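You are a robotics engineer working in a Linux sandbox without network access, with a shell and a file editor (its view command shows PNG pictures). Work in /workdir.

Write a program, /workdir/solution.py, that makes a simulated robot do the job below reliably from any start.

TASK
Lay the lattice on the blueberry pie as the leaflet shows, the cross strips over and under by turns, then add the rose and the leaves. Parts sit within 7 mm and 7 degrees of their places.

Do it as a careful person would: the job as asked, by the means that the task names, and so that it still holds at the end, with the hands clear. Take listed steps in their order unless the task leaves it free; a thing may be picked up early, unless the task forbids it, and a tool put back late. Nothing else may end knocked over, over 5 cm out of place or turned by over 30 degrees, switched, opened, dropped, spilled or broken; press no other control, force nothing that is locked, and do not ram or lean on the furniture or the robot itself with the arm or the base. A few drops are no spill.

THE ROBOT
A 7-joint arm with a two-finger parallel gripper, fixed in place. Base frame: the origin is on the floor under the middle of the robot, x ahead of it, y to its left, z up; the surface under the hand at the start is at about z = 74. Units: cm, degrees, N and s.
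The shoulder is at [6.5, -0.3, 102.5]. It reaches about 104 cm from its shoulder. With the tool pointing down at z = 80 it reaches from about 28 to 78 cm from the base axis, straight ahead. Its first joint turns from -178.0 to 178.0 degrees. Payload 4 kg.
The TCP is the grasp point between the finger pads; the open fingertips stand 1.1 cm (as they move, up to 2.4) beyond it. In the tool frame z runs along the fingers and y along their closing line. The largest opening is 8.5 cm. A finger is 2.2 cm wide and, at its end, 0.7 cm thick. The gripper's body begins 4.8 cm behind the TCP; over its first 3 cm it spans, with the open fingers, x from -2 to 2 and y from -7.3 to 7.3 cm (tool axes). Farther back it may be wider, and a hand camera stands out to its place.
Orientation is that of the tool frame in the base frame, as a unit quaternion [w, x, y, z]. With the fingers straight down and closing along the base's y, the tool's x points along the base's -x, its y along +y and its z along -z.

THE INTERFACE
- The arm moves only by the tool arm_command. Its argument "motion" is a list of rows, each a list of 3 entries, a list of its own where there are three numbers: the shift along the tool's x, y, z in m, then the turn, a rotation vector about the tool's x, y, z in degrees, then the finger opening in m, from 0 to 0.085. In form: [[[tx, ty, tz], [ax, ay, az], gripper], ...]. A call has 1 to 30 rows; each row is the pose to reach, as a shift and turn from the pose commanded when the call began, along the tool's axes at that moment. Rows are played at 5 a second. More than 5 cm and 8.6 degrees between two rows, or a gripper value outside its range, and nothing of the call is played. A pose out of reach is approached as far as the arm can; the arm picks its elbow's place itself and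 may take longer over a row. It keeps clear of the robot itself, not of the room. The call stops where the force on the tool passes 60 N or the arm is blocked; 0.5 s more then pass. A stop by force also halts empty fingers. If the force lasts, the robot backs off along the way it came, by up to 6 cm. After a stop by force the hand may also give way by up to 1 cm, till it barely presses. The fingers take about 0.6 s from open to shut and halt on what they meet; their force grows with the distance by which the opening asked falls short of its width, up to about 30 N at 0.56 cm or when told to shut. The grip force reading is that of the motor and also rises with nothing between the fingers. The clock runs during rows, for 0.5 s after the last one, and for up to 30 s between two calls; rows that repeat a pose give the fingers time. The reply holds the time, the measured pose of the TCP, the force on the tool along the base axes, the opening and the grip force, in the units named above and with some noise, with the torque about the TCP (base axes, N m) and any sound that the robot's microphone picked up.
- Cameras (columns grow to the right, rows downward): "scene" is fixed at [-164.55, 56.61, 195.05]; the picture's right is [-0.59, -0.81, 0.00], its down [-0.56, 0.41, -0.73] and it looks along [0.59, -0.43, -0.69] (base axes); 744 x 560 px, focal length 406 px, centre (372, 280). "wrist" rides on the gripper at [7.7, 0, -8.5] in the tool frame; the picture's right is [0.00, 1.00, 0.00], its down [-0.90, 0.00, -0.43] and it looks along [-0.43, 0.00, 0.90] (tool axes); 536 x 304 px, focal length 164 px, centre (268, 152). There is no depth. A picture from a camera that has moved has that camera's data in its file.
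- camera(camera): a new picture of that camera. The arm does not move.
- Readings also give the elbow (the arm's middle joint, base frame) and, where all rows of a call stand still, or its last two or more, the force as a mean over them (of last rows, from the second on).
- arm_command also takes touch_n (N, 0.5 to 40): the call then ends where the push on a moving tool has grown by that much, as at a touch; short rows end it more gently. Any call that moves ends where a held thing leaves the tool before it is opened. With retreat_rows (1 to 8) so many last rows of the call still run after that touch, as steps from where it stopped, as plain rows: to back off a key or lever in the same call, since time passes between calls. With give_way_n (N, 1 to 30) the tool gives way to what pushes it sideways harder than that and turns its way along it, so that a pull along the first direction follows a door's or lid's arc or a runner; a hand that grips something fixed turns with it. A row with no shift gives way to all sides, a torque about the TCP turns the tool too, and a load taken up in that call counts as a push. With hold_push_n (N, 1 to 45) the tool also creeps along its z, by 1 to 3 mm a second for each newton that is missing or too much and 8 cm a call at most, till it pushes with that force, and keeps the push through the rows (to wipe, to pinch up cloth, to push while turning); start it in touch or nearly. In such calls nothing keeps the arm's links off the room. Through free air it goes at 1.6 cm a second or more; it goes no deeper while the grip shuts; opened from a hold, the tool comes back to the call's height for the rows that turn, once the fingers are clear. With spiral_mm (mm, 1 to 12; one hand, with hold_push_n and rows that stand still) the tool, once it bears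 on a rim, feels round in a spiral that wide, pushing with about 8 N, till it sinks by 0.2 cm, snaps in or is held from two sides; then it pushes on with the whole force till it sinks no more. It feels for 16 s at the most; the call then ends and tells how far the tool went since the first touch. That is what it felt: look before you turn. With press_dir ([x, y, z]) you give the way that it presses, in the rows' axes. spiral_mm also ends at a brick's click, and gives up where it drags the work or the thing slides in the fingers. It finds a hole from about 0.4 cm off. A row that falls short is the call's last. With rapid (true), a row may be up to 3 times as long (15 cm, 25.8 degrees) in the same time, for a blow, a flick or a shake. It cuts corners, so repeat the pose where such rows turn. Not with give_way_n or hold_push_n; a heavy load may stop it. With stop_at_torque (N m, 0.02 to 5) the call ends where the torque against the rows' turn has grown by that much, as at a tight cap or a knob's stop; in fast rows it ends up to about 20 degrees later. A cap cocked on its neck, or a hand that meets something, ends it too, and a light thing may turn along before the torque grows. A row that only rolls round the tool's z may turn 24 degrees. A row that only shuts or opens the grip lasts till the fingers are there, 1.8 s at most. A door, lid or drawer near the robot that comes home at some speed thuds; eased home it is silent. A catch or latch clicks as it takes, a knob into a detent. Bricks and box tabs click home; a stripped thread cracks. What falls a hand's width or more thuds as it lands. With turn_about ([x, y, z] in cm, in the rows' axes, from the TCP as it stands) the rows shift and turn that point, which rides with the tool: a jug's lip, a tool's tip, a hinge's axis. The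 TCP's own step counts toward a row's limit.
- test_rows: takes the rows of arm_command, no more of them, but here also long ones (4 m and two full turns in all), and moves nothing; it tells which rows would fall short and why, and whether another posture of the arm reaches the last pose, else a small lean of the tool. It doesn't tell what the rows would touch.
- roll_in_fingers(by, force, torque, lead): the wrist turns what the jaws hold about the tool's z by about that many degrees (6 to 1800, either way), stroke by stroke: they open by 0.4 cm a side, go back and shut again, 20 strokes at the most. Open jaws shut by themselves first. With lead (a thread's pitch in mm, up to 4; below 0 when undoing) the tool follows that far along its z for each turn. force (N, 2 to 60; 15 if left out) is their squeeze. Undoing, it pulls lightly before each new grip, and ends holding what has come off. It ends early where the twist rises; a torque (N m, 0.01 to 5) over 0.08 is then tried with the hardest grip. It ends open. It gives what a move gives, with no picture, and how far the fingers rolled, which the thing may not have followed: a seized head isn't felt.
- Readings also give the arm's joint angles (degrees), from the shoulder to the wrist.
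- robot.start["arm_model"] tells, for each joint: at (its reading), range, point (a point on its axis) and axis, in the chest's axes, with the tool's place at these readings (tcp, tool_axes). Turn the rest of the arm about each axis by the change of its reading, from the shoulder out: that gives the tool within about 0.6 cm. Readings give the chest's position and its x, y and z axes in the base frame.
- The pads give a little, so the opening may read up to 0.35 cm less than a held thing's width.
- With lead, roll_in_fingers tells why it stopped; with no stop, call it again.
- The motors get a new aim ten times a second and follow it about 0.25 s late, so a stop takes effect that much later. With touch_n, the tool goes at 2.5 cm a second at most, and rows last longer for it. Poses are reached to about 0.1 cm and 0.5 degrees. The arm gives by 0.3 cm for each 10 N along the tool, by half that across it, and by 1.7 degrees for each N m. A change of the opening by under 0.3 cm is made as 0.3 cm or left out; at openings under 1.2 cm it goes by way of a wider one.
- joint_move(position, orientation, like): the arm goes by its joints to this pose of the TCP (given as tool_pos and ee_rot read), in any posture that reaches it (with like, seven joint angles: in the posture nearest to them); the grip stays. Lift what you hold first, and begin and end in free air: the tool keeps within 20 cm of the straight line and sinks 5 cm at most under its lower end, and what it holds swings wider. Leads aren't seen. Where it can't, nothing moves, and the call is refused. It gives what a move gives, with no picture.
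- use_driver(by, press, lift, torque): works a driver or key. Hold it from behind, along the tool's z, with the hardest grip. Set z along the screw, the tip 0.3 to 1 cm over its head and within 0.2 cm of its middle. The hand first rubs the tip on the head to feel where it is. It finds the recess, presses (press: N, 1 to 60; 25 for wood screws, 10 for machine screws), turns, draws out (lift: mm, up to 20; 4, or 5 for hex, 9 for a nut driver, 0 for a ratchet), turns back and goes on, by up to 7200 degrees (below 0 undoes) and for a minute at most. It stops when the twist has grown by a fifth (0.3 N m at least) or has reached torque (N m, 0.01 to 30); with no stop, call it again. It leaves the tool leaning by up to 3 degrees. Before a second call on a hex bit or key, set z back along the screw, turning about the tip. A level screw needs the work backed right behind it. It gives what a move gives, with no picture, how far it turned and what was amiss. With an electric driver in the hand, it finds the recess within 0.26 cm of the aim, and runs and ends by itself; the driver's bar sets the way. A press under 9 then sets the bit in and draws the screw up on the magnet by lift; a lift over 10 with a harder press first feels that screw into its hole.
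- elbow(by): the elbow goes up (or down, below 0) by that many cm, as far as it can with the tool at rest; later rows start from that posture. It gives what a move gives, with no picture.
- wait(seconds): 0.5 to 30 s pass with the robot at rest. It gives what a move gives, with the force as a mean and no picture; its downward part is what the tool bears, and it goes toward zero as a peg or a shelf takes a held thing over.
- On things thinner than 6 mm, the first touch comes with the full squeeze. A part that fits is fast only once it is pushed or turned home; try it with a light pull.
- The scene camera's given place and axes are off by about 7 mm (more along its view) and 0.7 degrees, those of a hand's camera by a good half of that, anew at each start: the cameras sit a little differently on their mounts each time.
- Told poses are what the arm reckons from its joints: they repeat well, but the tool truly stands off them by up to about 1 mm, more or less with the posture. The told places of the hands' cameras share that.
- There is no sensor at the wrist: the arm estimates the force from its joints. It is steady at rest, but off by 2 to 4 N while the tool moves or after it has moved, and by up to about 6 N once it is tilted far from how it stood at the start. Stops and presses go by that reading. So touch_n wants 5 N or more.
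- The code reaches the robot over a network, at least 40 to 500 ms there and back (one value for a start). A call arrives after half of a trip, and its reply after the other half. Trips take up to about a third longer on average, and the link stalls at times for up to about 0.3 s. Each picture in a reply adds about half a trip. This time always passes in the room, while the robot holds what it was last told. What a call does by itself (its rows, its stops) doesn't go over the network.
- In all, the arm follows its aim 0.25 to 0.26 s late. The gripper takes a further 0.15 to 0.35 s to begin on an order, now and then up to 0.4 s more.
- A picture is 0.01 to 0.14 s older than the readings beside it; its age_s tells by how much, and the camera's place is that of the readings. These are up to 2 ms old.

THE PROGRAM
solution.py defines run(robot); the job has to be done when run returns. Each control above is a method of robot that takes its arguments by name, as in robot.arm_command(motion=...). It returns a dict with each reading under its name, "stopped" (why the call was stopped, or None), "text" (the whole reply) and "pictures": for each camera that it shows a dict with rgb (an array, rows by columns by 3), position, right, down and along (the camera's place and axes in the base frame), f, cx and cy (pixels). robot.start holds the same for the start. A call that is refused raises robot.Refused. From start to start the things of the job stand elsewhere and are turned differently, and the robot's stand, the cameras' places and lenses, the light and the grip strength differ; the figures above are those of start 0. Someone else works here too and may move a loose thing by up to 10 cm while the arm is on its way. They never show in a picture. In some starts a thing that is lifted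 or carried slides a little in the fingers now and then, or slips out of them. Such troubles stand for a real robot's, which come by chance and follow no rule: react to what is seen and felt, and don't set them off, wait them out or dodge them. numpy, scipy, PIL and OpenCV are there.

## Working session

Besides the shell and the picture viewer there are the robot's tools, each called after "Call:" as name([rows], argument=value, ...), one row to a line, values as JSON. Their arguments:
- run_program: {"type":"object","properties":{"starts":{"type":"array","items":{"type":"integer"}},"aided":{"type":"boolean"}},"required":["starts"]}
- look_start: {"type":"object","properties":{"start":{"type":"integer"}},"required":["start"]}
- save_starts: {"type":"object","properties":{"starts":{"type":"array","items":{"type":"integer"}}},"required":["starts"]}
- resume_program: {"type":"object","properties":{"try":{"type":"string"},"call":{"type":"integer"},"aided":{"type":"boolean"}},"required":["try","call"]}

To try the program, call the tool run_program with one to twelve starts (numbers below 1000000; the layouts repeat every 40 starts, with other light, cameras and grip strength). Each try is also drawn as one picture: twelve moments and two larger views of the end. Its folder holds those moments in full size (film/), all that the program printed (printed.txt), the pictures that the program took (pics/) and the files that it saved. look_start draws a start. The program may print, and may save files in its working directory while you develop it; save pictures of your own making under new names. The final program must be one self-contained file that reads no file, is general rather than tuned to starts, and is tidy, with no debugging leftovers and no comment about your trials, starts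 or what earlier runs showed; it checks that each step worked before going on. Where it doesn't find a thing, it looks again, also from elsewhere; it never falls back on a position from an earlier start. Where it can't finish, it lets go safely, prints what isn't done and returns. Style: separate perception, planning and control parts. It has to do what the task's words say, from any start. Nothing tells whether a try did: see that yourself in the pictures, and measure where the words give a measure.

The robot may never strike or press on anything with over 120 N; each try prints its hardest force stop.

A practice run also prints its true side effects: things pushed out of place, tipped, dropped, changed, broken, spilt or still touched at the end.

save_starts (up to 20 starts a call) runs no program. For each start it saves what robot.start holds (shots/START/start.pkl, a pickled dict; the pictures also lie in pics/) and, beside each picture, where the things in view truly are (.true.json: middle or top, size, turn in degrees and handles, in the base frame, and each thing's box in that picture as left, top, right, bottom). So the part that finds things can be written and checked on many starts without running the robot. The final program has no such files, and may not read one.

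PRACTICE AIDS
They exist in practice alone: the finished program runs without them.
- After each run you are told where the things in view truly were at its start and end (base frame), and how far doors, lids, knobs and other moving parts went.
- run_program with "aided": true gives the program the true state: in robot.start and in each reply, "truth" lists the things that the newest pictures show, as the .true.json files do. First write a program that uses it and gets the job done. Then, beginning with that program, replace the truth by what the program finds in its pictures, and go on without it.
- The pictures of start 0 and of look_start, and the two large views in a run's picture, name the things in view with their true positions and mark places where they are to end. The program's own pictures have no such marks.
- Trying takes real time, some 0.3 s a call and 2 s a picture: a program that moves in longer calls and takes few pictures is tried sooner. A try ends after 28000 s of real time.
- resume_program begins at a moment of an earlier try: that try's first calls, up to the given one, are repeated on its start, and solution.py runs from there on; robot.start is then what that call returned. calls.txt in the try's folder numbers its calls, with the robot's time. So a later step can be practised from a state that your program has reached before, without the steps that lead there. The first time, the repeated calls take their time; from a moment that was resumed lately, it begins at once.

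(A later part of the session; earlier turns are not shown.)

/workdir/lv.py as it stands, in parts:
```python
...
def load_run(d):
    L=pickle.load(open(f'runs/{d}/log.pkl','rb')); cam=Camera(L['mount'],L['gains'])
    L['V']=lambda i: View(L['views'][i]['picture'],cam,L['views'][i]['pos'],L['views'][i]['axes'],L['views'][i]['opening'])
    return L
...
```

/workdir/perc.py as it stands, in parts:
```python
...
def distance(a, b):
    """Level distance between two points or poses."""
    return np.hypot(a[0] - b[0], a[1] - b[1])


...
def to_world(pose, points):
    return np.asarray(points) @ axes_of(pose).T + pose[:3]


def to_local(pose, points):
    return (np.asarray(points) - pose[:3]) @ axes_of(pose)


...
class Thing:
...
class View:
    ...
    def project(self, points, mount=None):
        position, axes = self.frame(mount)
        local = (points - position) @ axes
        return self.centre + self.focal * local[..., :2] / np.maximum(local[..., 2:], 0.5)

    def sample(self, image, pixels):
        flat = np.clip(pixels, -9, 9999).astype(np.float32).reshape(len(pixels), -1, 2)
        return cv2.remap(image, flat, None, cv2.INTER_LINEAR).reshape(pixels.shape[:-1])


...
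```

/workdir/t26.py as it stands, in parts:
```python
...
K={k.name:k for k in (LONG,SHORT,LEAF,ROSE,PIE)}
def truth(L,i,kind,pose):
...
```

```bash
cd /workdir && cat src/e_job.py; cat mk.sh fault.sh show.sh
```

```text
# ======================================================================================
# The job
# ======================================================================================

ATTEMPTS = 9  # moves of one part, corrections included


class Job:
    """Lays the parts one by one, and looks before and after each step."""

    def __init__(self, robot):
        self.robot, self.arm = robot, Arm(robot)
        self.pie = None
        self.bench = None  # the pie's first pose; the leaflet stands behind it
        self.waiting = []  # parts seen on the racks and the counter
        self.done = []     # places that hold their part

    def laid(self):
        return [Thing(place.kind, place.pose(self.pie.pose)) for place in self.done]

    def known(self, but=None):
        return [self.pie] + self.laid() + [thing for thing in self.waiting if thing is not but]

    # ---- finding things

    def find_pie(self, view):
        """Rough pose of the pie, its y toward the robot; where this view doesn't show it, look all round."""
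        bearings = [-60, 100, -20, 60, 20]
        while (pose := spot_pie(view)) is None:
            if not bearings:
                raise Trouble("the pie is not to be seen")
            bearing = bearings.pop()
            self.arm.travel(viewpoint(42 * direction(bearing), bearing + 180, 106, self.arm.hand.tilt), 106)
            view = self.arm.look()
        return facing(pose, azimuth(pose) + 90)

    def survey(self):
        """Find the pie and the waiting parts, and calibrate the camera on them."""
        arm = self.arm
        view = arm.view_of(self.robot.start["pictures"]["wrist"])
        balance_colours(arm.camera, view)
        pose = spot_pie(view)
        arm.unwind(Hand(arm.hand.position, azimuth(arm.hand.position) + 180) if pose is None
                   else overview(facing(pose, azimuth(pose) + 90)))
        for _ in range(5):
            view = arm.look()
            balance_colours(arm.camera, view)
            self.pie = Thing(PIE, self.find_pie(view))
            if distance(overview(self.pie.pose).position, view.tool_position) < 4:
                self.bench = self.pie.pose
                views = [view] + [arm.look(hand) for hand in pie_viewpoints(self.pie.pose)]
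                self.waiting = self.take_stock(view, (LONG, SHORT))
                calibrate(arm.camera, views, [self.pie] + self.waiting)
                if all(agreement(seen, self.pie) > 0.6 for seen in views):
                    self.waiting += self.take_stock(view, (LEAF, ROSE))
                    return
                arm.camera.mount = np.zeros(6)
            arm.travel(overview(self.pie.pose))
        raise Trouble("the pie cannot be measured")

    def spot(self, view, kinds, z, radius, least_seen):
        """Likely parts round the pie, leaving out the pastry printed on the leaflet."""
        things = spot_parts(view, kinds, z, self.pie.pose, radius, least_seen)
        spots = [to_local(self.bench, thing.pose[:3]) for thing in things]
        return [thing for thing, (x, y, _) in zip(things, spots) if y > -17.5 or abs(x) > 32]

    def take_stock(self, view, kinds):
        """The parts of these kinds that lie on the racks or, like the rose, on the counter."""
        fits = []
        for thing in self.spot(view.without([self.pie]), kinds, RAIL_Z + 0.5, 55, 0.75):
            thing.pose[2] = (TABLE_Z if thing.kind is ROSE else RAIL_Z) + thing.kind.height
            fits.append(fit_pose([view], thing.kind, thing.pose, level_spread(thing.kind)))
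        return [fit for fit in fits if fit.support > 0.75 and distance(fit.pose, self.pie.pose) > CRUST_RADIUS]

    def pie_stays(self, view, covering):
        """Whether the pie still stands where it did; if not, it is found anew."""
        old = self.pie.pose
        fit = fit_pose([view.without(self.laid() + covering)], PIE, old, level_spread(PIE))
        if fit.support < 0.55:
            view = self.arm.look(self.arm.hand.at_height(100))
            fit = fit_pose([view], PIE, facing(self.find_pie(view), old[3]), level_spread(PIE))
        elif distance(fit.pose, old) < 0.25 and abs(fit.pose[3] - old[3]) < 1.0:
            return True
        self.pie.pose = fit.pose
        return False

    def look_at(self, part):
        return self.arm.look(looking_hand(part, self.known()), opening=part.kind.width + APPROACH)

    def locate(self, place, part, untouched):
        """The exact pose of a part for this place: where it is expected, near there, or else by a search."""
        if part is None:
            return self.search(place.kind, self.pie.pose)
        view = self.look_at(part)
        if distance(part.pose, self.pie.pose) < FILLING_RADIUS and not self.pie_stays(view, [part]):
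            part = Thing(part.kind, place.pose(self.pie.pose))
            view = self.look_at(part)
        fit = measure([view], part.kind, [part.pose], level_spread(part.kind), self.known())
        if fit.support > 0.7 and (place.is_met(fit.pose, self.pie.pose)
                                  or untouched and distance(fit.pose, part.pose) < 1.0):
            return fit
        found = self.examine(fit, view) if fit.support > 0.4 else None
        return found or self.search(part.kind, part.pose)

    def examine(self, guess, sighting):
        """Measure a part that may lie anyhow, from above and from one side; None if it is no such part."""
        kind = guess.kind
        for _ in range(3):
            views = [self.look_at(guess), self.arm.look(side_step(self.arm.hand))]
            fit = measure(views, kind, guesses_in_depth(sighting, guess), loose_spread(kind), self.known())
            if fit.support < 0.35:
                return None
            if distance(fit.pose, guess.pose) < 1.5 and abs(fit.pose[3] - guess.pose[3]) < 8:
                break
            guess, sighting = fit, views[0]
        return fit if fit.support > 0.65 else None

    def search(self, kind, hint):
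        """Look for a part that was moved or dropped, first among what is new, then among everything."""
        for trust_stock in (True, False):
            self.waiting = [thing for thing in self.waiting if trust_stock or thing.kind is not kind]
            for hand in lookouts(self.pie.pose, hint):
                view = self.arm.look(hand, opening=8.5)
                if distance(hand.position, self.pie.pose) < 5 and not self.pie_stays(view, []):
                    view = self.arm.look(hand)
                self.waiting = [thing for thing in self.waiting if not is_gone(view, thing)]
                rest = view.without([thing for thing in self.known() if thing.kind.colour == kind.colour])
                lattice = max([CRUST_Z] + [thing.pose[2] for thing in self.laid() if thing.kind.is_strip])
                guesses = self.spot(rest, (kind,), lattice + 0.3, 15, 0.25)
                guesses += [thing for thing in self.spot(rest, (kind,), RAIL_Z + 0.5, 58, 0.4)
                            if distance(thing.pose, self.pie.pose) > CRUST_RADIUS]
                for guess in sorted(guesses, key=lambda thing: distance(thing.pose, hint))[:3]:
                    if found := self.examine(guess, view):
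                        return found
        raise Trouble(f"no {kind.name} is to be found")

    def choose(self, place):
        """Take a part for this place out of the stock: the nearest strip, or the hardest leaf to reach."""
        target = place.pose(self.pie.pose)
        parts = sorted((part for part in self.waiting if part.kind is place.kind),
                       key=lambda part: -distance(part.pose, SHOULDER) if part.kind is LEAF
                       else distance(part.pose, target))
        free = (part for part in parts if plan_grasp(part, target, self.known(but=part)))
        part = next(itertools.chain(free, parts), None)
        self.waiting = [thing for thing in self.waiting if thing is not part]
        return part

    # ---- moving things

    def put_in_place(self, place, part):
        """Move a part till a look shows it on its place."""
        for attempt in range(ATTEMPTS + 1):
            part = self.locate(place, part, untouched=attempt == 0)
            if place.is_met(part.pose, self.pie.pose, slack=1.0 if attempt < 3 else 1.3):
                self.done.append(place)
                return
            if attempt < ATTEMPTS:
                part = self.advance(place, part, firmer=0.01 * min(attempt, 2))
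        raise Trouble(f"the {place.name} will not stay on its place")

    def advance(self, place, part, firmer):
        """One move toward filling the place; gives the spot where the part should be looked for next."""
        target = place.pose(self.pie.pose)
        if grasp := plan_grasp(part, target, self.known()):
            return self.transfer(place, part, grasp, firmer)
        if not self.make_room(part, target):
            self.waiting.append(part)
            raise Trouble(f"the fingers cannot get at the {part.kind.name}")
        return part

    def make_room(self, part, target):
        """Shove a part that is hemmed in, or else a waiting strip that it lies against; tells whether one moved."""
        view = self.arm.look()
        neighbours = [thing for thing in self.waiting if thing.kind.is_strip and distance(thing.pose, part.pose) < 12]
        for strip in neighbours:
            fit = measure([view], strip.kind, [strip.pose], level_spread(strip.kind), self.known(but=strip) + [part])
            strip.pose = fit.pose if fit.support > 0.7 else strip.pose
        for strip in [part] * part.kind.is_strip + neighbours:
            others = self.known(but=strip) + [part] * (strip is not part)
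            if not plan_grasp(strip, target, others) and (shove := plan_shove(strip, target, others)):
                self.shove(strip, *shove)
                return True
        return False

    def straddle(self, grasp):
        """Bring the open fingers down on both sides of a part; tells whether they got deep enough."""
        arm = self.arm
        if abs(grasp.opening - arm.opening) > 0.1:
            arm.grip(grasp.opening)
        if arm.lower(grasp.hand):
            return True
        arm.rise(0.2)
        return grasp.depth - (arm.hand.position[2] - grasp.hand.position[2]) > 0.2

    def shove(self, strip, hold, shift):
        """Slide a strip sideways between fingers that don't squeeze it."""
        arm = self.arm
        if self.straddle(hold):
            arm.grip(strip.kind.width + 0.08)
            before = arm.hand
            arm.move(before.shifted(shift), step=0.3, touch_n=6)
            arm.grip(hold.opening)
            strip.pose = strip.pose + np.r_[arm.hand.position - before.position, 0, 0, 0]

    def transfer(self, place, part, grasp, firmer):
        """Take the part and lay it on its place; where that can't be done, it is set down again."""
        arm = self.arm
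        if not self.straddle(grasp):
            return part
        arm.grip(grasp.pinch - firmer)
        source = arm.hand
        try:
            return self.carry(place, part)
        except (Trouble, self.robot.Refused):
            arm.travel(source.shifted(CARRY * UP))
            arm.lower(source)
            raise
        finally:
            arm.grip(part.kind.width + RELEASE)

    def carry(self, place, part):
        """Bring the gripped part down onto its place, unless it is lost on the way."""
        arm, kind = self.arm, part.kind
        held = held_pose(kind, part.pose, arm.hand)
        droop = kind.length / 2 * abs(np.sin(np.radians(part.pose[4])))
        height = max(self.laying_hand(place, held).position[2], arm.hand.position[2]) + CARRY + droop
        if distance(part.pose, place.pose(self.pie.pose)) > 4:
            held = self.check_hold(arm.look(arm.hand.at_height(height), height), kind, held)
            if held is None:
                return part
        for _ in range(4):
            hand = self.laying_hand(place, held)
            # Drawn back a little, a strip shows its end against the counter.
            view = arm.look(hand.shifted(CARRY * UP - 2.5 * kind.is_strip * direction(hand.heading)), height)
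            held = self.check_hold(view, kind, held)
            if held is None:
                break
            if self.pie_stays(view, [Thing(kind, arm.hand.pose_in_world(held))]):
                arm.lower(self.laying_hand(place, held))
                break
        else:
            raise Trouble("the pie does not stand still")
        return Thing(kind, place.pose(self.pie.pose))

    def laying_hand(self, place, held):
        hand = laying_hand(place.kind, held, place.pose(self.pie.pose), self.known())
        if hand is None:
            raise Trouble(f"the place of the {place.name} is out of reach")
        return hand

    def check_hold(self, view, kind, held):
        """The part's pose in the tool's axes, or None where the fingers are empty."""
        hand = self.arm.hand
        pose = find_in_hand(view, kind, hand.pose_in_world(held), self.known())
        return None if pose is None else hand.pose_in_hand(pose)

    # ---- the whole

    def review(self):
        """Look the pie over once more; places whose part is no longer right are taken off the done list."""
        views = [self.arm.look(hand, opening=8.5) for hand in pie_viewpoints(self.pie.pose)]
        if not self.pie_stays(views[-1], []):
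            views = [self.arm.look(hand) for hand in pie_viewpoints(self.pie.pose)]
        laid, wrong = self.laid(), []
        for place, part in zip(self.done, laid):
            others = [thing for thing in [self.pie] + laid
                      if thing is not part and (part.kind.is_strip or thing.kind.colour == "glaze")]
            spread = level_spread(part.kind) * [not part.kind.is_strip, 1, 1, 1, 1, 1]
            fit = fit_pose([view.without(others) for view in views], part.kind, part.pose, spread)
            if fit.support < 0.5 or not place.is_met(fit.pose, self.pie.pose, slack=1.6):
                wrong.append(place)
        self.done = [place for place in self.done if place not in wrong]
        return wrong

    def decorate(self, place, part):
        """A decoration that fails doesn't hold up the others."""
        try:
            self.put_in_place(place, part)
        except Trouble as trouble:
            print(f"Leaving out a {place.name}: {trouble}.")

    def work(self, places):
        self.survey()
        for place in places:
            step = self.put_in_place if place.kind.is_strip else self.decorate
            step(place, self.choose(place))
        for place in self.review():
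            if not place.kind.is_strip:
                self.decorate(place, Thing(place.kind, place.pose(self.pie.pose)))

    def withdraw(self):
        self.arm.move(self.arm.hand.at_height(max(self.arm.hand.position[2], 98)))


def run(robot):
    job, places = Job(robot), leaflet_places()
    try:
        job.work(places)
    except (Trouble, robot.Refused) as trouble:
        print(f"Stopped: {trouble}.")
    job.withdraw()
    missing = [f"{place.name} at ({place.x:.1f}, {place.y:.1f})" for place in places if place not in job.done]
    print("Not done: " + ", ".join(missing) if missing else "The lattice, the rose and the leaves are in place.")
# usage: sh mk.sh [fault-file]   (practice build)
cat src/a_head.py src/b_perc.py src/c_plan.py src/d_ctl.py > perc.py
cat perc.py src/e_job.py > job.py
python3 - "$1" <<'P'
import sys
h=open('src/z_dev.py').read().replace('#FAULTS',open(sys.argv[1]).read() if sys.argv[1] else '')
open('solution.py','w').write(open('job.py').read()+h)
P
python3 -c "import solution"
# usage: sh fault.sh 'SEED=..; DROP_AT=..; RATES=..'
(echo "$1"; cat src/f_base.py) > src/f_now.py && sh mk.sh src/f_now.py
awk '/^==/{if(b~/FAULT|LOST|SLID|STOP/)printf "%s",b; b=""} {b=b $0 "\n"} END{printf "%s",b}' runs/$1/log.txt | grep -v 'spot #' | grep -v '^   EXAMINE' | grep -v '^   make_room' | grep -v 'same |' | grep -v '^   locate' | sed -E 's/ 0\.00\]/]/; s/^   //; s/stopped in row.*commanded pos//; s/twist.*stretch [0-9.]+ //' | cut -c1-125
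```

```bash
cd /workdir && cat src/z_dev.py src/f_base.py; cat t26.py; cat sub.py; ls runs | tail -40; ls
```

```text
# ---- practice harness ----
import pickle, time, traceback, contextlib, sys
_LOG = dict(truth=None, views=[], events=[], n=0, t=0, notes=[])
def _true(kind, pose):
    T = [t for t in _LOG['truth'] or [] if kind.name.split()[0] in t['name'] and 'leaflet' not in t['name']]
    if not T: return None, None
    t = min(T, key=lambda t: np.linalg.norm(np.array(t['centre']) - pose[:3]))
    c = np.array(t['centre']); c[2] = sum(t['foot_top_z']) / 2 + kind.height / 2
    return np.r_[to_local(pose, c), 0 if kind.is_round else wrap(t['yaw'] - pose[3], 180)], t
def _err(kind, pose):
    e, t = _true(kind, pose)
    return 'true ?' if e is None else 'true %.2f %.2f %.2f %.1f t%d' % (*e, t['tilt'])
def _p(pose): return '[' + ' '.join('%.2f' % x for x in pose) + ']'
class _Spy:
    def __init__(s, r): s.r = r; s.start = r.start; s.Refused = r.Refused
    def __getattr__(s, name):
        def call(**kw):
            r = getattr(s.r, name)(**kw); _LOG['n'] += 1
            if 'truth' in r: _LOG['truth'] = r['truth']
            if r.get('stopped'): print('   STOP call', _LOG['n'], r['stopped'][:90], r.get('tool_pos')); _LOG['notes'].append('stop')
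            extra = [k for k in r if 'sound' in k or 'heard' in k]
            if extra: print('   SOUND', [r[k] for k in extra])
            if 'joint angles' in r: _LOG.setdefault('joints', []).append(r['joint angles']); _LOG['t'] = r['time_s']; _LOG['f'] = r['grasp_force']
            return r
        return call
def _wrap(owner, name, after):
    inner = getattr(owner, name)
    def outer(*a, **k):
        r = inner(*a, **k); after(r, *a, **k); return r
    setattr(owner, name, outer)
def _before(owner, name, before):
    inner = getattr(owner, name)
    def outer(*a, **k):
        before(*a, **k); return inner(*a, **k)
    setattr(owner, name, outer)
def _on_view(v, arm, picture):
    v.index = len(_LOG['views'])
    _LOG['views'].append(dict(picture=picture, pos=v.tool_position, axes=v.tool_axes, opening=v.opening, truth=_LOG['truth'], call=_LOG['n']))
    _LOG['camera'] = arm.camera
_wrap(Arm, 'view_of', _on_view)
_measure = measure
def measure(views, kind, guesses, spread, others):
    f = _measure(views, kind, guesses, spread, others)
    if sys._getframe(1).f_code.co_name != 'find_in_hand':
        print('   %s #%s %s sup %.2f/%d %s' % (sys._getframe(1).f_code.co_name, ','.join(str(v.index) for v in views), _p(f.pose), f.support, f.in_sight, _err(kind, f.pose)))
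        _LOG['events'].append((sys._getframe(1).f_code.co_name, [v.index for v in views], kind.name, f.pose, guesses, [(o.kind.name, o.pose) for o in others]))
    return f
_find_in_hand = find_in_hand
def find_in_hand(view, kind, expected, others):
    p = _find_in_hand(view, kind, expected, others)
    print('   hand #%d %s | exp %s f%.1f' % (view.index, 'LOST' if p is None else 'same' if p is expected else 'SLID ' + _p(p - expected), _err(kind, expected), _LOG['f']))
    if p is not expected: _LOG['notes'].append('%s@%d' % ('lost' if p is None else 'slid', view.index))
    _LOG['events'].append(('hand', [view.index], kind.name, p, [expected], [(o.kind.name, o.pose) for o in others]))
    return p
_before(Job, 'put_in_place', lambda j, place, part: print('==', place.name, place.kind.name, round(place.x, 1), round(place.y, 1), 'call', _LOG['n'], 't', _LOG['t']))
def _placed(r, j, place, part):
    print('   DONE', _err(place.kind, place.pose(j.pie.pose)))
_wrap(Job, 'put_in_place', _placed)
_before(Job, 'search', lambda j, kind, hint: (print('   SEARCH', _p(hint)), _LOG['notes'].append('search@%d' % len(_LOG['views']))))
_before(Job, 'examine', lambda j, g, v: (print('   EXAMINE', _p(g.pose)), _LOG['notes'].append('exam@%d' % len(_LOG['views']))))
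_wrap(Job, 'pie_stays', lambda r, j, v, c: r or (print('   PIE MOVED', _p(j.pie.pose)), _LOG['notes'].append('pie@%d' % v.index)))
_wrap(Job, 'review', lambda r, j: print('review', [(p.name, p.x, p.y) for p in r]))
_wrap(Job, 'spot', lambda r, j, v, kinds, z, *a: print('   spot #%d z%.1f' % (v.index, z), [(t.kind.name[:2], *t.pose[[0, 1, 3]].round().astype(int).tolist()) for t in r][:10]))
def _surveyed(r, j):
    print('mount', _p(j.arm.camera.mount), 'pie', _p(j.pie.pose), 'stock', ''.join(t.kind.name[:2] for t in j.waiting)); _LOG['job'] = j; _LOG['pie'] = j.pie.pose
_wrap(Job, 'survey', _surveyed)
_plan_grasp = plan_grasp
def plan_grasp(part, target, obstacles):
    g = _plan_grasp(part, target, obstacles)
    if g and sys._getframe(1).f_code.co_name == 'advance':
        print('   grasp tilt %.0f twist %.0f stretch %.1f depth %.2f open %.1f pinch %.2f' % (g.hand.tilt, g.hand.twist, g.hand.stretch, g.depth, g.opening, g.pinch))
    return g
_before(Job, 'shove', lambda j, s, h, by: (print('   SHOVE', _p(by), 'at', _p(to_local(s.pose, h.hand.position)), 'open %.2f depth %.2f' % (h.opening, h.depth), 'from', _p(to_local(j.pie.pose, s.pose[:3]))), _LOG['notes'].append('shove')))
#FAULTS
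_run = run
def run(robot):
    t0 = time.process_time()
    with open('log.txt', 'w') as f, contextlib.redirect_stdout(f):
        try:
            _run(_Spy(robot))
        except Exception:
            print(traceback.format_exc())
    print(open('log.txt').read().strip().split('\n')[-1][:200])
    j = _LOG.pop('job', None)
    print(' '.join(_LOG['notes'])[:300], '| cpu', round(time.process_time() - t0), 'pics', len(_LOG['views']))
    if j: _LOG['pie'] = j.pie.pose
    cam = _LOG.pop('camera'); _LOG['mount'], _LOG['gains'] = cam.mount, cam.gains
    pickle.dump(_LOG, open('log.pkl', 'wb'))
_RNG = None
def _rng(j):
    global _RNG
    if _RNG is None: _RNG = np.random.default_rng(SEED + int(round(j.pie.pose[0] / 1.7)) * 100 + abs(int(round(j.pie.pose[1] / 1.7))) + int(abs(j.arm.camera.gains[0] * 20)) * 10000)
    return _RNG
_F = dict(fault=None)
_put = Job.put_in_place
def _faulty_put(j, place, part):
    rng = _rng(j); _F.update(fault=None, job=j)
    rates = RATES['strip' if place.kind.is_strip else 'deco']
    u = rng.random()
    for name, p in rates.items():
        if u < p: _F['fault'] = name; break
        u -= p
    if _F['fault'] == 'moved' and part is not None:
        d = direction(rng.uniform(0, 360)) * rng.uniform(2, 10); part = Thing(part.kind, part.pose + np.r_[d, rng.uniform(-20, 20), 0, 0])
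        print('FAULT moved', _p(d)); _F['fault'] = None
    if _F['fault'] == 'pie':
        d = direction(rng.uniform(0, 360)) * rng.uniform(.6, 8); j.pie.pose = j.pie.pose + np.r_[d, rng.uniform(-15, 15), 0, 0]
        print('FAULT pie', _p(d)); _F['fault'] = None
    return _put(j, place, part)
Job.put_in_place = _faulty_put
_transfer = Job.transfer
def _faulty_transfer(j, place, part, *a, **k):
    if _F['fault'] == 'slide':
        by = _RNG.choice([-1, 1]) * _RNG.uniform(.5, 1.4 if part.kind.is_strip else .8); print('FAULT slide %.2f' % by); _F['fault'] = None
        part = Thing(part.kind, np.r_[to_world(part.pose, [by, 0, 0]), part.pose[3:]])
    _F['kind'] = part.kind; _F['part'] = part
    return _transfer(j, place, part, *a, **k)
Job.transfer = _faulty_transfer
_travel = Arm.travel
def _faulty_travel(arm, goal, height=TRAVEL_Z, opening=None):
    if _F['fault'] == 'drop' and sys._getframe(2).f_code.co_name == 'carry' and distance(goal.position, arm.hand.position) > 3:
        f = _RNG.uniform(*DROP_AT); h = arm.hand; _F['fault'] = None; pinch = arm.opening
        turn = goal.twist - h.twist + wrap(azimuth(goal.position) - azimuth(h.position))
        arm.move(Hand(h.position + f * (goal.position - h.position), h.heading + f * turn, h.tilt)); arm.grip(pinch + 1); arm.grip(pinch)
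        print('FAULT drop %.2f at' % f, _p(to_local(_F['job'].pie.pose, arm.hand.position)))
    return _travel(arm, goal, height, opening)
Arm.travel = _faulty_travel
_lower = Arm.lower
def _faulty_lower(arm, goal):
    if _F['fault'] == 'miss' and sys._getframe(1).f_code.co_name == 'carry':
        d = direction(_RNG.uniform(0, 360)) * _RNG.uniform(.3, .9); t = _RNG.uniform(-1, 1) * (4 if _F['kind'].is_strip else 12); _F['fault'] = None
        print('FAULT miss', _p(d), round(t, 1)); goal = Hand(goal.position + d, goal.heading + t, goal.tilt)
    return _lower(arm, goal)
Arm.lower = _faulty_lower
from lv import *
import glob,sys
from scipy.optimize import brentq
K={k.name:k for k in (LONG,SHORT,LEAF,ROSE,PIE)}
def truth(L,i,kind,pose):
    T=[t for t in L['views'][i]['truth'] or [] if kind.name.split()[0] in t['name'] and 'leaflet' not in t['name']]
    if not T: return None
    t=min(T,key=lambda t:np.linalg.norm(np.array(t['centre'])-pose[:3]))
    if distance(t['centre'],pose)>2: return None
    tilt=min(t['tilt'],180-t['tilt']); ext=t['foot_top_z'][1]-t['foot_top_z'][0]
    ps=np.linspace(0,tilt,60); rs=np.degrees(np.arccos(np.clip(np.cos(np.radians(tilt))/np.cos(np.radians(ps)),0,1)))
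    e=kind.length*np.sin(np.radians(ps))+kind.width*np.sin(np.radians(rs))*np.cos(np.radians(ps))+kind.height*np.cos(np.radians(tilt))
    k=np.argmin(abs(e-ext)); return t,ps[k],rs[k],sum(t['foot_top_z'])/2+kind.height/2*np.cos(np.radians(tilt))
def cases(pats):
    for d in sorted(sum([glob.glob('runs/'+p) for p in pats],[])):
        L=load_run(d[5:])
        for e in L['events']:
            if e[0]!='examine': continue
            kind=K[e[2]]; tr=truth(L,e[1][0],kind,e[3])
            if tr: yield d[5:],L,e,kind,tr
if __name__=='__main__':
  for d,L,e,kind,(t,p,r,z) in cases(['015_*','018_*']):
    if kind is ROSE or t['tilt']==90: continue
    views=[L['V'](i) for i in e[1]]; others=[Thing(K[n],q) for n,q in e[5]]
    f=measure(views,kind,e[4],level_spread(kind)+[0,0,2,0,8,12],others)
    print(d[9:],e[1][0],kind.name[:2],'true p%.0f r%.0f'%(p,r),'| fit p%.1f r%.1f dz%.2f sup%.2f/%d'%(f.pose[4],f.pose[5],f.pose[2]-z,f.support,f.in_sight),'| old p%.1f dz%.2f'%(e[3][4],e[3][2]-z))
def sub(p,old,new):
    s=open(p).read(); assert s.count(old)==1,(p,old,s.count(old)); open(p,'w').write(s.replace(old,new))
def between(p,a,b,new):
    s=open(p).read(); i=s.index(a); j=s.index(b,i); open(p,'w').write(s[:i]+new+s[j:])
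A,B,C,D,E,Z=['src/%s.py'%n for n in 'a_head b_perc c_plan d_ctl e_job z_dev'.split()]
014_start16
014_start6
015_start0
015_start18
015_start19
015_start3
015_start7
015_start9
016_start122
016_start163
016_start204
016_start245
016_start286
016_start327
016_start368
016_start40
016_start409
016_start450
016_start491
016_start81
017_start1000
017_start2001
017_start3002
017_start4003
017_start532
017_start573
017_start614
017_start655
017_start696
017_start737
017_start778
017_start819
018_start0
018_start16
018_start18
018_start19
018_start3
018_start6
018_start7
018_start9
above.npy
ana.py
ctl0.py
ctl1.py
fault.sh
job.py
job_v17.py
lv.py
mk.sh
perc.py
pics
runs
shots
show.sh
solution.py
src
src_old
src_v17
start0
sub.py
t1.py
t10.py
t11.py
t12.py
t13.py
t14.py
t15.py
t16.py
t17.py
t18.py
t19.py
t2.py
t20.py
t21.py
t22.py
t23.py
t24.py
t25.py
t26.py
t3.py
t5.py
t6.py
t7.py
t8.py
t9.py
util.py
v
```

View /workdir/start0/pics/000_scene.png

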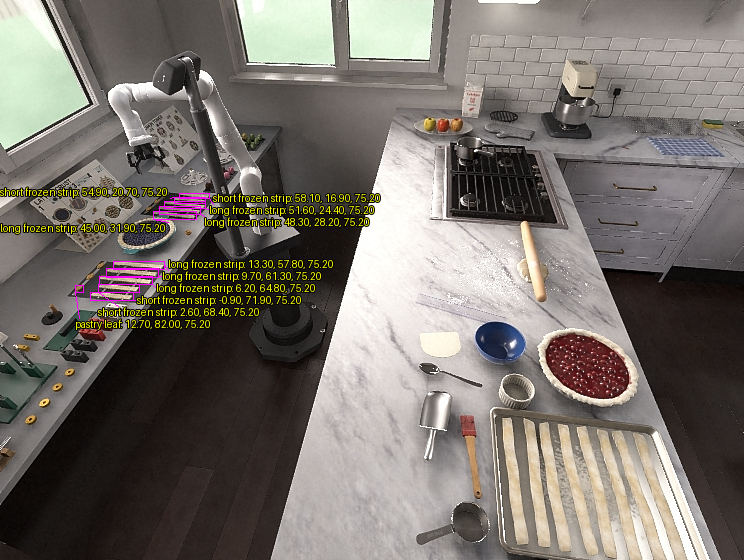

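```bash
cd /workdir && cat lv.py; cat > t27.py <<'E'
from t26 import *
def face_rgb(view,thing):
    pts=thing.kind.contour*0.55
    if thing.kind.is_strip:
        pts=np.c_[np.linspace(-.4,.4,30)*thing.kind.length,np.zeros(30),np.zeros(30)]
    px=view.project(to_world(thing.pose,pts))
    ok=view.sample(view.clear,px[:,None])[:,0]>0.99
    if ok.sum()<3: return None
    rgb=np.stack([view.sample(np.ascontiguousarray(view.rgb[...,c]),px[:,None])[:,0] for c in range(3)],1)*view.camera.gains
    return np.median(rgb[ok],axis=0)
import collections
S=collections.defaultdict(list)
for d in sorted(glob.glob('runs/01[568]_*')):
    L=load_run(d[5:])
    for e in L['events']:
        if e[0] not in('examine','locate'): continue
        kind=K[e[2]]; tr=truth(L,e[1][0],kind,e[3])
        c=face_rgb(L['V'](e[1][0]),Thing(kind,e[3]))
        if c is None: continue
        r,g,b=c
        if tr and distance(tr[0]['centre'],e[3])<0.6: S[kind.name].append([r,g/r,b/r,(g-b)/(r-b+1e-3)])
        elif e[0]=='examine': print(d[5:],e[1],kind.name,np.round(e[3],1),'rgb',c.round(),'g/r %.2f b/r %.2f hue %.2f'%(g/r,b/r,(g-b)/(r-b+1e-3)), to_local(L['pie'],e[3][:3]).round())
for k,v in S.items(): print(k,len(v),'\n',np.percentile(v,[0,2,50,98,100],axis=0).round(2).T)
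E
python3 t27.py
```

```text
import pickle,numpy as np,cv2
from perc import *
from util import save,tile
def load_run(d):
    L=pickle.load(open(f'runs/{d}/log.pkl','rb')); cam=Camera(L['mount'],L['gains'])
    L['V']=lambda i: View(L['views'][i]['picture'],cam,L['views'][i]['pos'],L['views'][i]['axes'],L['views'][i]['opening'])
    return L
def flat(v,centre,z,half,cell,yaw=0):
    s=np.arange(-half,half,cell); a,b=np.meshgrid(s,-s)
    P=np.array([*centre[:2],z])+a[...,None]*direction(yaw)+b[...,None]*direction(yaw+90)
    q=v.project(P).astype(np.float32)
    return np.clip(cv2.remap(v.rgb*v.camera.gains.astype(np.float32),q[...,0],q[...,1],cv2.INTER_CUBIC),0,255).astype(np.uint8)
015_start3 [44, 45] short strip [47.   6.7 86.8 23.2 18.3  0. ] rgb [174. 161. 131.] g/r 0.92 b/r 0.75 hue 0.69 [-5. -0.  8.]
015_start3 [46, 47] short strip [ 45.2  -0.2  79.6  45.  -13.5   0. ] rgb [184. 177. 152.] g/r 0.96 b/r 0.83 hue 0.79 [-12.   1.   1.]
015_start7 [48, 49] short strip [ 37.2  43.6  80.7 123.9   3.8   0. ] rgb [170. 157. 132.] g/r 0.92 b/r 0.77 hue 0.64 [-2. -6.  2.]
015_start7 [50, 51] short strip [ 37.   44.   80.6 124.    2.9   0. ] rgb [185. 170. 142.] g/r 0.92 b/r 0.77 hue 0.64 [-2. -6.  2.]
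018_start0 [89, 90] leaf [ 23.8  68.   72.2 118.8   0.    0. ] rgb [139. 130.  95.] g/r 0.94 b/r 0.68 hue 0.80 [20. -8. -7.]
018_start0 [91, 92] leaf [ 22.9  68.9  75.9 159.7   0.    0. ] rgb [124. 121.  86.] g/r 0.97 b/r 0.69 hue 0.90 [21. -8. -3.]
018_start0 [93, 94] leaf [ 23.2  69.   75.4 160.3   0.    0. ] rgb [136. 130. 122.] g/r 0.96 b/r 0.90 hue 0.58 [21. -9. -3.]
018_start0 [95, 96] leaf [ 60.9   7.5  77.2 145.1   0.    0. ] rgb [94. 69. 62.] g/r 0.73 b/r 0.66 hue 0.21 [-49.   8.  -2.]
018_start0 [97, 98] leaf [ 65.8   2.3  77.8 125.1   0.    0. ] rgb [78. 53. 44.] g/r 0.67 b/r 0.56 hue 0.26 [-56.   8.  -1.]
018_start0 [100, 101] leaf [ 20.4  69.8  75.7 139.    0.    0. ] rgb [52. 53. 53.] g/r 1.01 b/r 1.02 hue 0.47 [23. -7. -3.]
018_start0 [102, 103] leaf [  2.8  92.6  75.6 120.3   0.    0. ] rgb [104.  76.  50.] g/r 0.74 b/r 0.48 hue 0.49 [ 52. -11.  -3.]
018_start3 [10, 11] long strip [ 32.7 -47.5  77.8  89.8   0.4   0. ] rgb [112.  50.  55.] g/r 0.45 b/r 0.49 hue -0.08 [-59.  14.  -1.]
018_start7 [10, 11] long strip [ 59.6  -6.2  77.7 134.4   1.8   0. ] rgb [108.  63.  75.] g/r 0.59 b/r 0.69 hue -0.34 [-53.  13.  -1.]
018_start7 [13, 14] long strip [12.8 47.5 76.  46.2 -1.3  0. ] rgb [83. 82. 81.] g/r 0.99 b/r 0.98 hue 0.33 [18.  9. -3.]
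018_start7 [15, 16] long strip [13.1 47.8 73.7 45.2 11.4  0. ] rgb [71. 70. 69.] g/r 0.99 b/r 0.98 hue 0.37 [18.  9. -5.]
018_start7 [19, 20] long strip [ 8.1 42.6 75.9 46.3 -1.5  0. ] rgb [78. 77. 76.] g/r 0.99 b/r 0.98 hue 0.26 [18. 16. -3.]
018_start7 [22, 23] long strip [ 8.7 41.2 71.8 45.9 -0.2  0. ] rgb [138. 139. 138.] g/r 1.00 b/r 1.00 hue 1.67 [16. 16. -7.]
018_start7 [25, 26] long strip [42.2 38.3 80.8 49.5  1.3  0. ] rgb [ 95.  95. 101.] g/r 1.00 b/r 1.06 hue 1.04 [-9. -5.  2.]
018_start7 [28, 29] long strip [18.7 53.6 71.9 46.   0.3  0. ] rgb [57. 56. 55.] g/r 0.97 b/r 0.97 hue 0.24 [18.  1. -7.]
018_start7 [30, 31] long strip [ 8.1 40.5 71.6 45.9 -0.4  0. ] rgb [146. 147. 150.] g/r 1.01 b/r 1.03 hue 0.61 [16. 17. -7.]
018_start7 [33, 34] long strip [15.9 47.8 76.9 48.1  3.7  0. ] rgb [81. 80. 79.] g/r 0.99 b/r 0.97 hue 0.61 [16.  7. -2.]
018_start7 [35, 36] long strip [19.  52.9 74.2 44.4 15.   0. ] rgb [60. 60. 59.] g/r 1.00 b/r 0.98 hue 1.02 [17.  1. -5.]
018_start7 [37, 38] long strip [17.3 41.4 79.5 78.2 -7.7  0. ] rgb [115. 115. 115.] g/r 1.00 b/r 1.00 hue -8.10 [11. 10.  1.]
018_start7 [41, 42] long strip [19.  51.9 76.1 46.  -0.   0. ] rgb [91. 88. 81.] g/r 0.97 b/r 0.89 hue 0.75 [17.  2. -3.]
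018_start7 [43, 44] long strip [19.  51.8 76.2 46.   0.1  0. ] rgb [58. 59. 59.] g/r 1.00 b/r 1.01 hue 0.46 [17.  2. -3.]
018_start7 [51, 52] long strip [17.5 53.5 74.5 41.4  0.5  0. ] rgb [162. 153. 137.] g/r 0.95 b/r 0.85 hue 0.66 [19.  1. -4.]
018_start7 [55, 56] long strip [17.3 53.8 74.6 40.7  0.3  0. ] rgb [175. 167. 151.] g/r 0.95 b/r 0.86 hue 0.66 [19.  1. -4.]
018_start9 [63, 64] rose [41.6  8.8 80.9  0.   0.   0. ] rgb [136. 132. 130.] g/r 0.97 b/r 0.96 hue 0.23 [-8. 10.  2.]
018_start9 [68, 69] rose [36.5 72.1 76.4  0.   0.   0. ] rgb [152.  60.  55.] g/r 0.39 b/r 0.36 hue 0.05 [56. 15. -2.]
018_start9 [73, 74] rose [ 43.4 -32.7  77.5   0.    0.    0. ] rgb [81. 55. 46.] g/r 0.68 b/r 0.57 hue 0.25 [-49.   8.  -1.]
018_start9 [114, 115] leaf [42.2 71.5 70.8 98.5  0.   0. ] rgb [145.  53.  50.] g/r 0.37 b/r 0.35 hue 0.04 [55.  9. -8.]
018_start9 [116, 117] leaf [ 35.7  72.6  73.2 142.2   0.    0. ] rgb [127.  52.  48.] g/r 0.41 b/r 0.38 hue 0.05 [56. 16. -6.]
018_start9 [118, 119] leaf [ 36.   72.2  76.3 162.6   0.    0. ] rgb [150.  57.  52.] g/r 0.38 b/r 0.35 hue 0.04 [56. 15. -2.]
018_start9 [120, 121] leaf [ 36.4  72.5  78.9 165.8   0.    0. ] rgb [161.  64.  60.] g/r 0.40 b/r 0.37 hue 0.04 [56. 15.  0.]
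018_start9 [124, 125] leaf [ 36.3  72.4  77.2 167.7   0.    0. ] rgb [136.  50.  46.] g/r 0.37 b/r 0.34 hue 0.04 [56. 15. -2.]
018_start9 [128, 129] leaf [ 36.3  72.5  78.  169.7   0.    0. ] rgb [123.  52.  48.] g/r 0.42 b/r 0.39 hue 0.05 [56. 15. -1.]
018_start9 [130, 131] leaf [ 36.2  72.4  77.7 171.1   0.    0. ] rgb [124.  39.  36.] g/r 0.32 b/r 0.29 hue 0.04 [56. 15. -1.]
018_start9 [132, 133] leaf [ 41.2  72.4  78.  187.2   0.    0. ] rgb [163.  64.  60.] g/r 0.39 b/r 0.37 hue 0.03 [56. 10. -1.]
018_start9 [134, 135] leaf [ 40.7  72.4  77.1 201.1   0.    0. ] rgb [137.  44.  41.] g/r 0.32 b/r 0.30 hue 0.03 [56. 11. -2.]
018_start9 [136, 137] leaf [ 41.2  72.4  78.2 182.4   0.    0. ] rgb [151.  55.  51.] g/r 0.36 b/r 0.34 hue 0.04 [56. 10. -1.]
018_start9 [138, 139] leaf [ 63.   68.1  77.3 195.9   0.    0. ] rgb [55. 55. 55.] g/r 0.99 b/r 0.98 hue 0.23 [ 52. -12.  -2.]
018_start9 [140, 141] leaf [ 62.9  68.1  75.4 199.    0.    0. ] rgb [50. 49. 48.] g/r 0.98 b/r 0.96 hue 0.39 [ 52. -12.  -3.]
018_start9 [143, 144] leaf [ 35.6  72.2  77.6 107.9   0.    0. ] rgb [139.  53.  50.] g/r 0.38 b/r 0.36 hue 0.03 [56. 16. -1.]
018_start9 [145, 146] leaf [ 35.8  71.9  75.5 132.9   0.    0. ] rgb [156.  62.  59.] g/r 0.40 b/r 0.38 hue 0.04 [56. 15. -3.]
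018_start9 [147, 148] leaf [ 36.2  72.5  77.9 164.1   0.    0. ] rgb [144.  57.  54.] g/r 0.40 b/r 0.37 hue 0.04 [56. 15. -1.]
018_start9 [149, 150] leaf [41.4 72.4 77.9  7.8  0.   0. ] rgb [118.  41.  38.] g/r 0.35 b/r 0.32 hue 0.03 [56. 10. -1.]
018_start9 [151, 152] leaf [40.9 72.4 76.9 19.   0.   0. ] rgb [128.  42.  40.] g/r 0.33 b/r 0.31 hue 0.03 [56. 10. -2.]
018_start9 [153, 154] leaf [41.2 72.4 78.   1.7  0.   0. ] rgb [135.  49.  46.] g/r 0.37 b/r 0.34 hue 0.04 [56. 10. -1.]
018_start9 [156, 157] leaf [41.3 71.9 78.1 56.4  0.   0. ] rgb [116.  47.  44.] g/r 0.40 b/r 0.38 hue 0.04 [56. 10. -1.]
018_start9 [158, 159] leaf [41.1 72.3 77.8 16.2  0.   0. ] rgb [148.  53.  49.] g/r 0.36 b/r 0.33 hue 0.03 [56. 10. -1.]
018_start9 [160, 161] leaf [41.1 72.4 78.  -1.7  0.   0. ] rgb [141.  48.  45.] g/r 0.34 b/r 0.32 hue 0.04 [56. 10. -1.]
018_start9 [164, 165] leaf [60.5 66.5 66.6 34.9  0.   0. ] rgb [94. 68. 43.] g/r 0.72 b/r 0.46 hue 0.49 [ 50.  -9. -12.]
018_start9 [166, 167] leaf [61.2 67.9 75.  -1.8  0.   0. ] rgb [57. 55. 55.] g/r 0.98 b/r 0.96 hue 0.34 [ 51. -10.  -4.]
018_start9 [169, 170] leaf [ 33.9  72.8  78.  140.1   0.    0. ] rgb [113. 103. 102.] g/r 0.91 b/r 0.90 hue 0.07 [56. 17. -1.]
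018_start9 [171, 172] leaf [61.3 65.8 65.7 60.2  0.   0. ] rgb [94. 68. 44.] g/r 0.72 b/r 0.47 hue 0.47 [ 49. -10. -13.]
018_start9 [173, 174] leaf [62.1 68.8 60.4 42.3  0.   0. ] rgb [146. 107.  72.] g/r 0.73 b/r 0.49 hue 0.48 [ 52. -11. -18.]
018_start9 [175, 176] leaf [62.9 68.4 59.8 41.8  0.   0. ] rgb [145. 107.  70.] g/r 0.74 b/r 0.48 hue 0.49 [ 52. -12. -19.]
018_start9 [178, 179] leaf [ 35.3  71.   82.7 148.7   0.    0. ] rgb [108.  87.  87.] g/r 0.81 b/r 0.80 hue 0.01 [55. 16.  4.]
018_start9 [180, 181] leaf [ 42.2  71.5  71.2 102.8   0.    0. ] rgb [148.  55.  52.] g/r 0.37 b/r 0.35 hue 0.03 [55.  9. -8.]
long strip 324 
 [[154.5  166.04 192.3  219.65 237.7 ]
 [  0.9    0.91   0.92   1.04   1.05]
 [  0.71   0.74   0.78   0.89   0.95]
 [  0.59   0.62   0.66   1.4    1.96]]
short strip 198 
 [[161.29 171.76 193.76 227.32 245.7 ]
 [  0.89   0.9    0.92   1.04   1.05]
 [  0.72   0.74   0.77   0.88   0.97]
 [  0.58   0.61   0.66   1.34   2.46]]
leaf 213 
 [[133.83 142.   176.5  203.83 211.16]
 [  0.75   0.76   0.78   0.81   0.83]
 [  0.37   0.38   0.43   0.48   0.51]
 [  0.59   0.6    0.62   0.64   0.69]]
rose 39 
 [[ 92.78  97.31 116.61 142.84 151.49]
 [  0.7    0.7    0.73   0.77   0.77]
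 [  0.3    0.31   0.36   0.42   0.43]
 [  0.54   0.55   0.58   0.61   0.62]]
```

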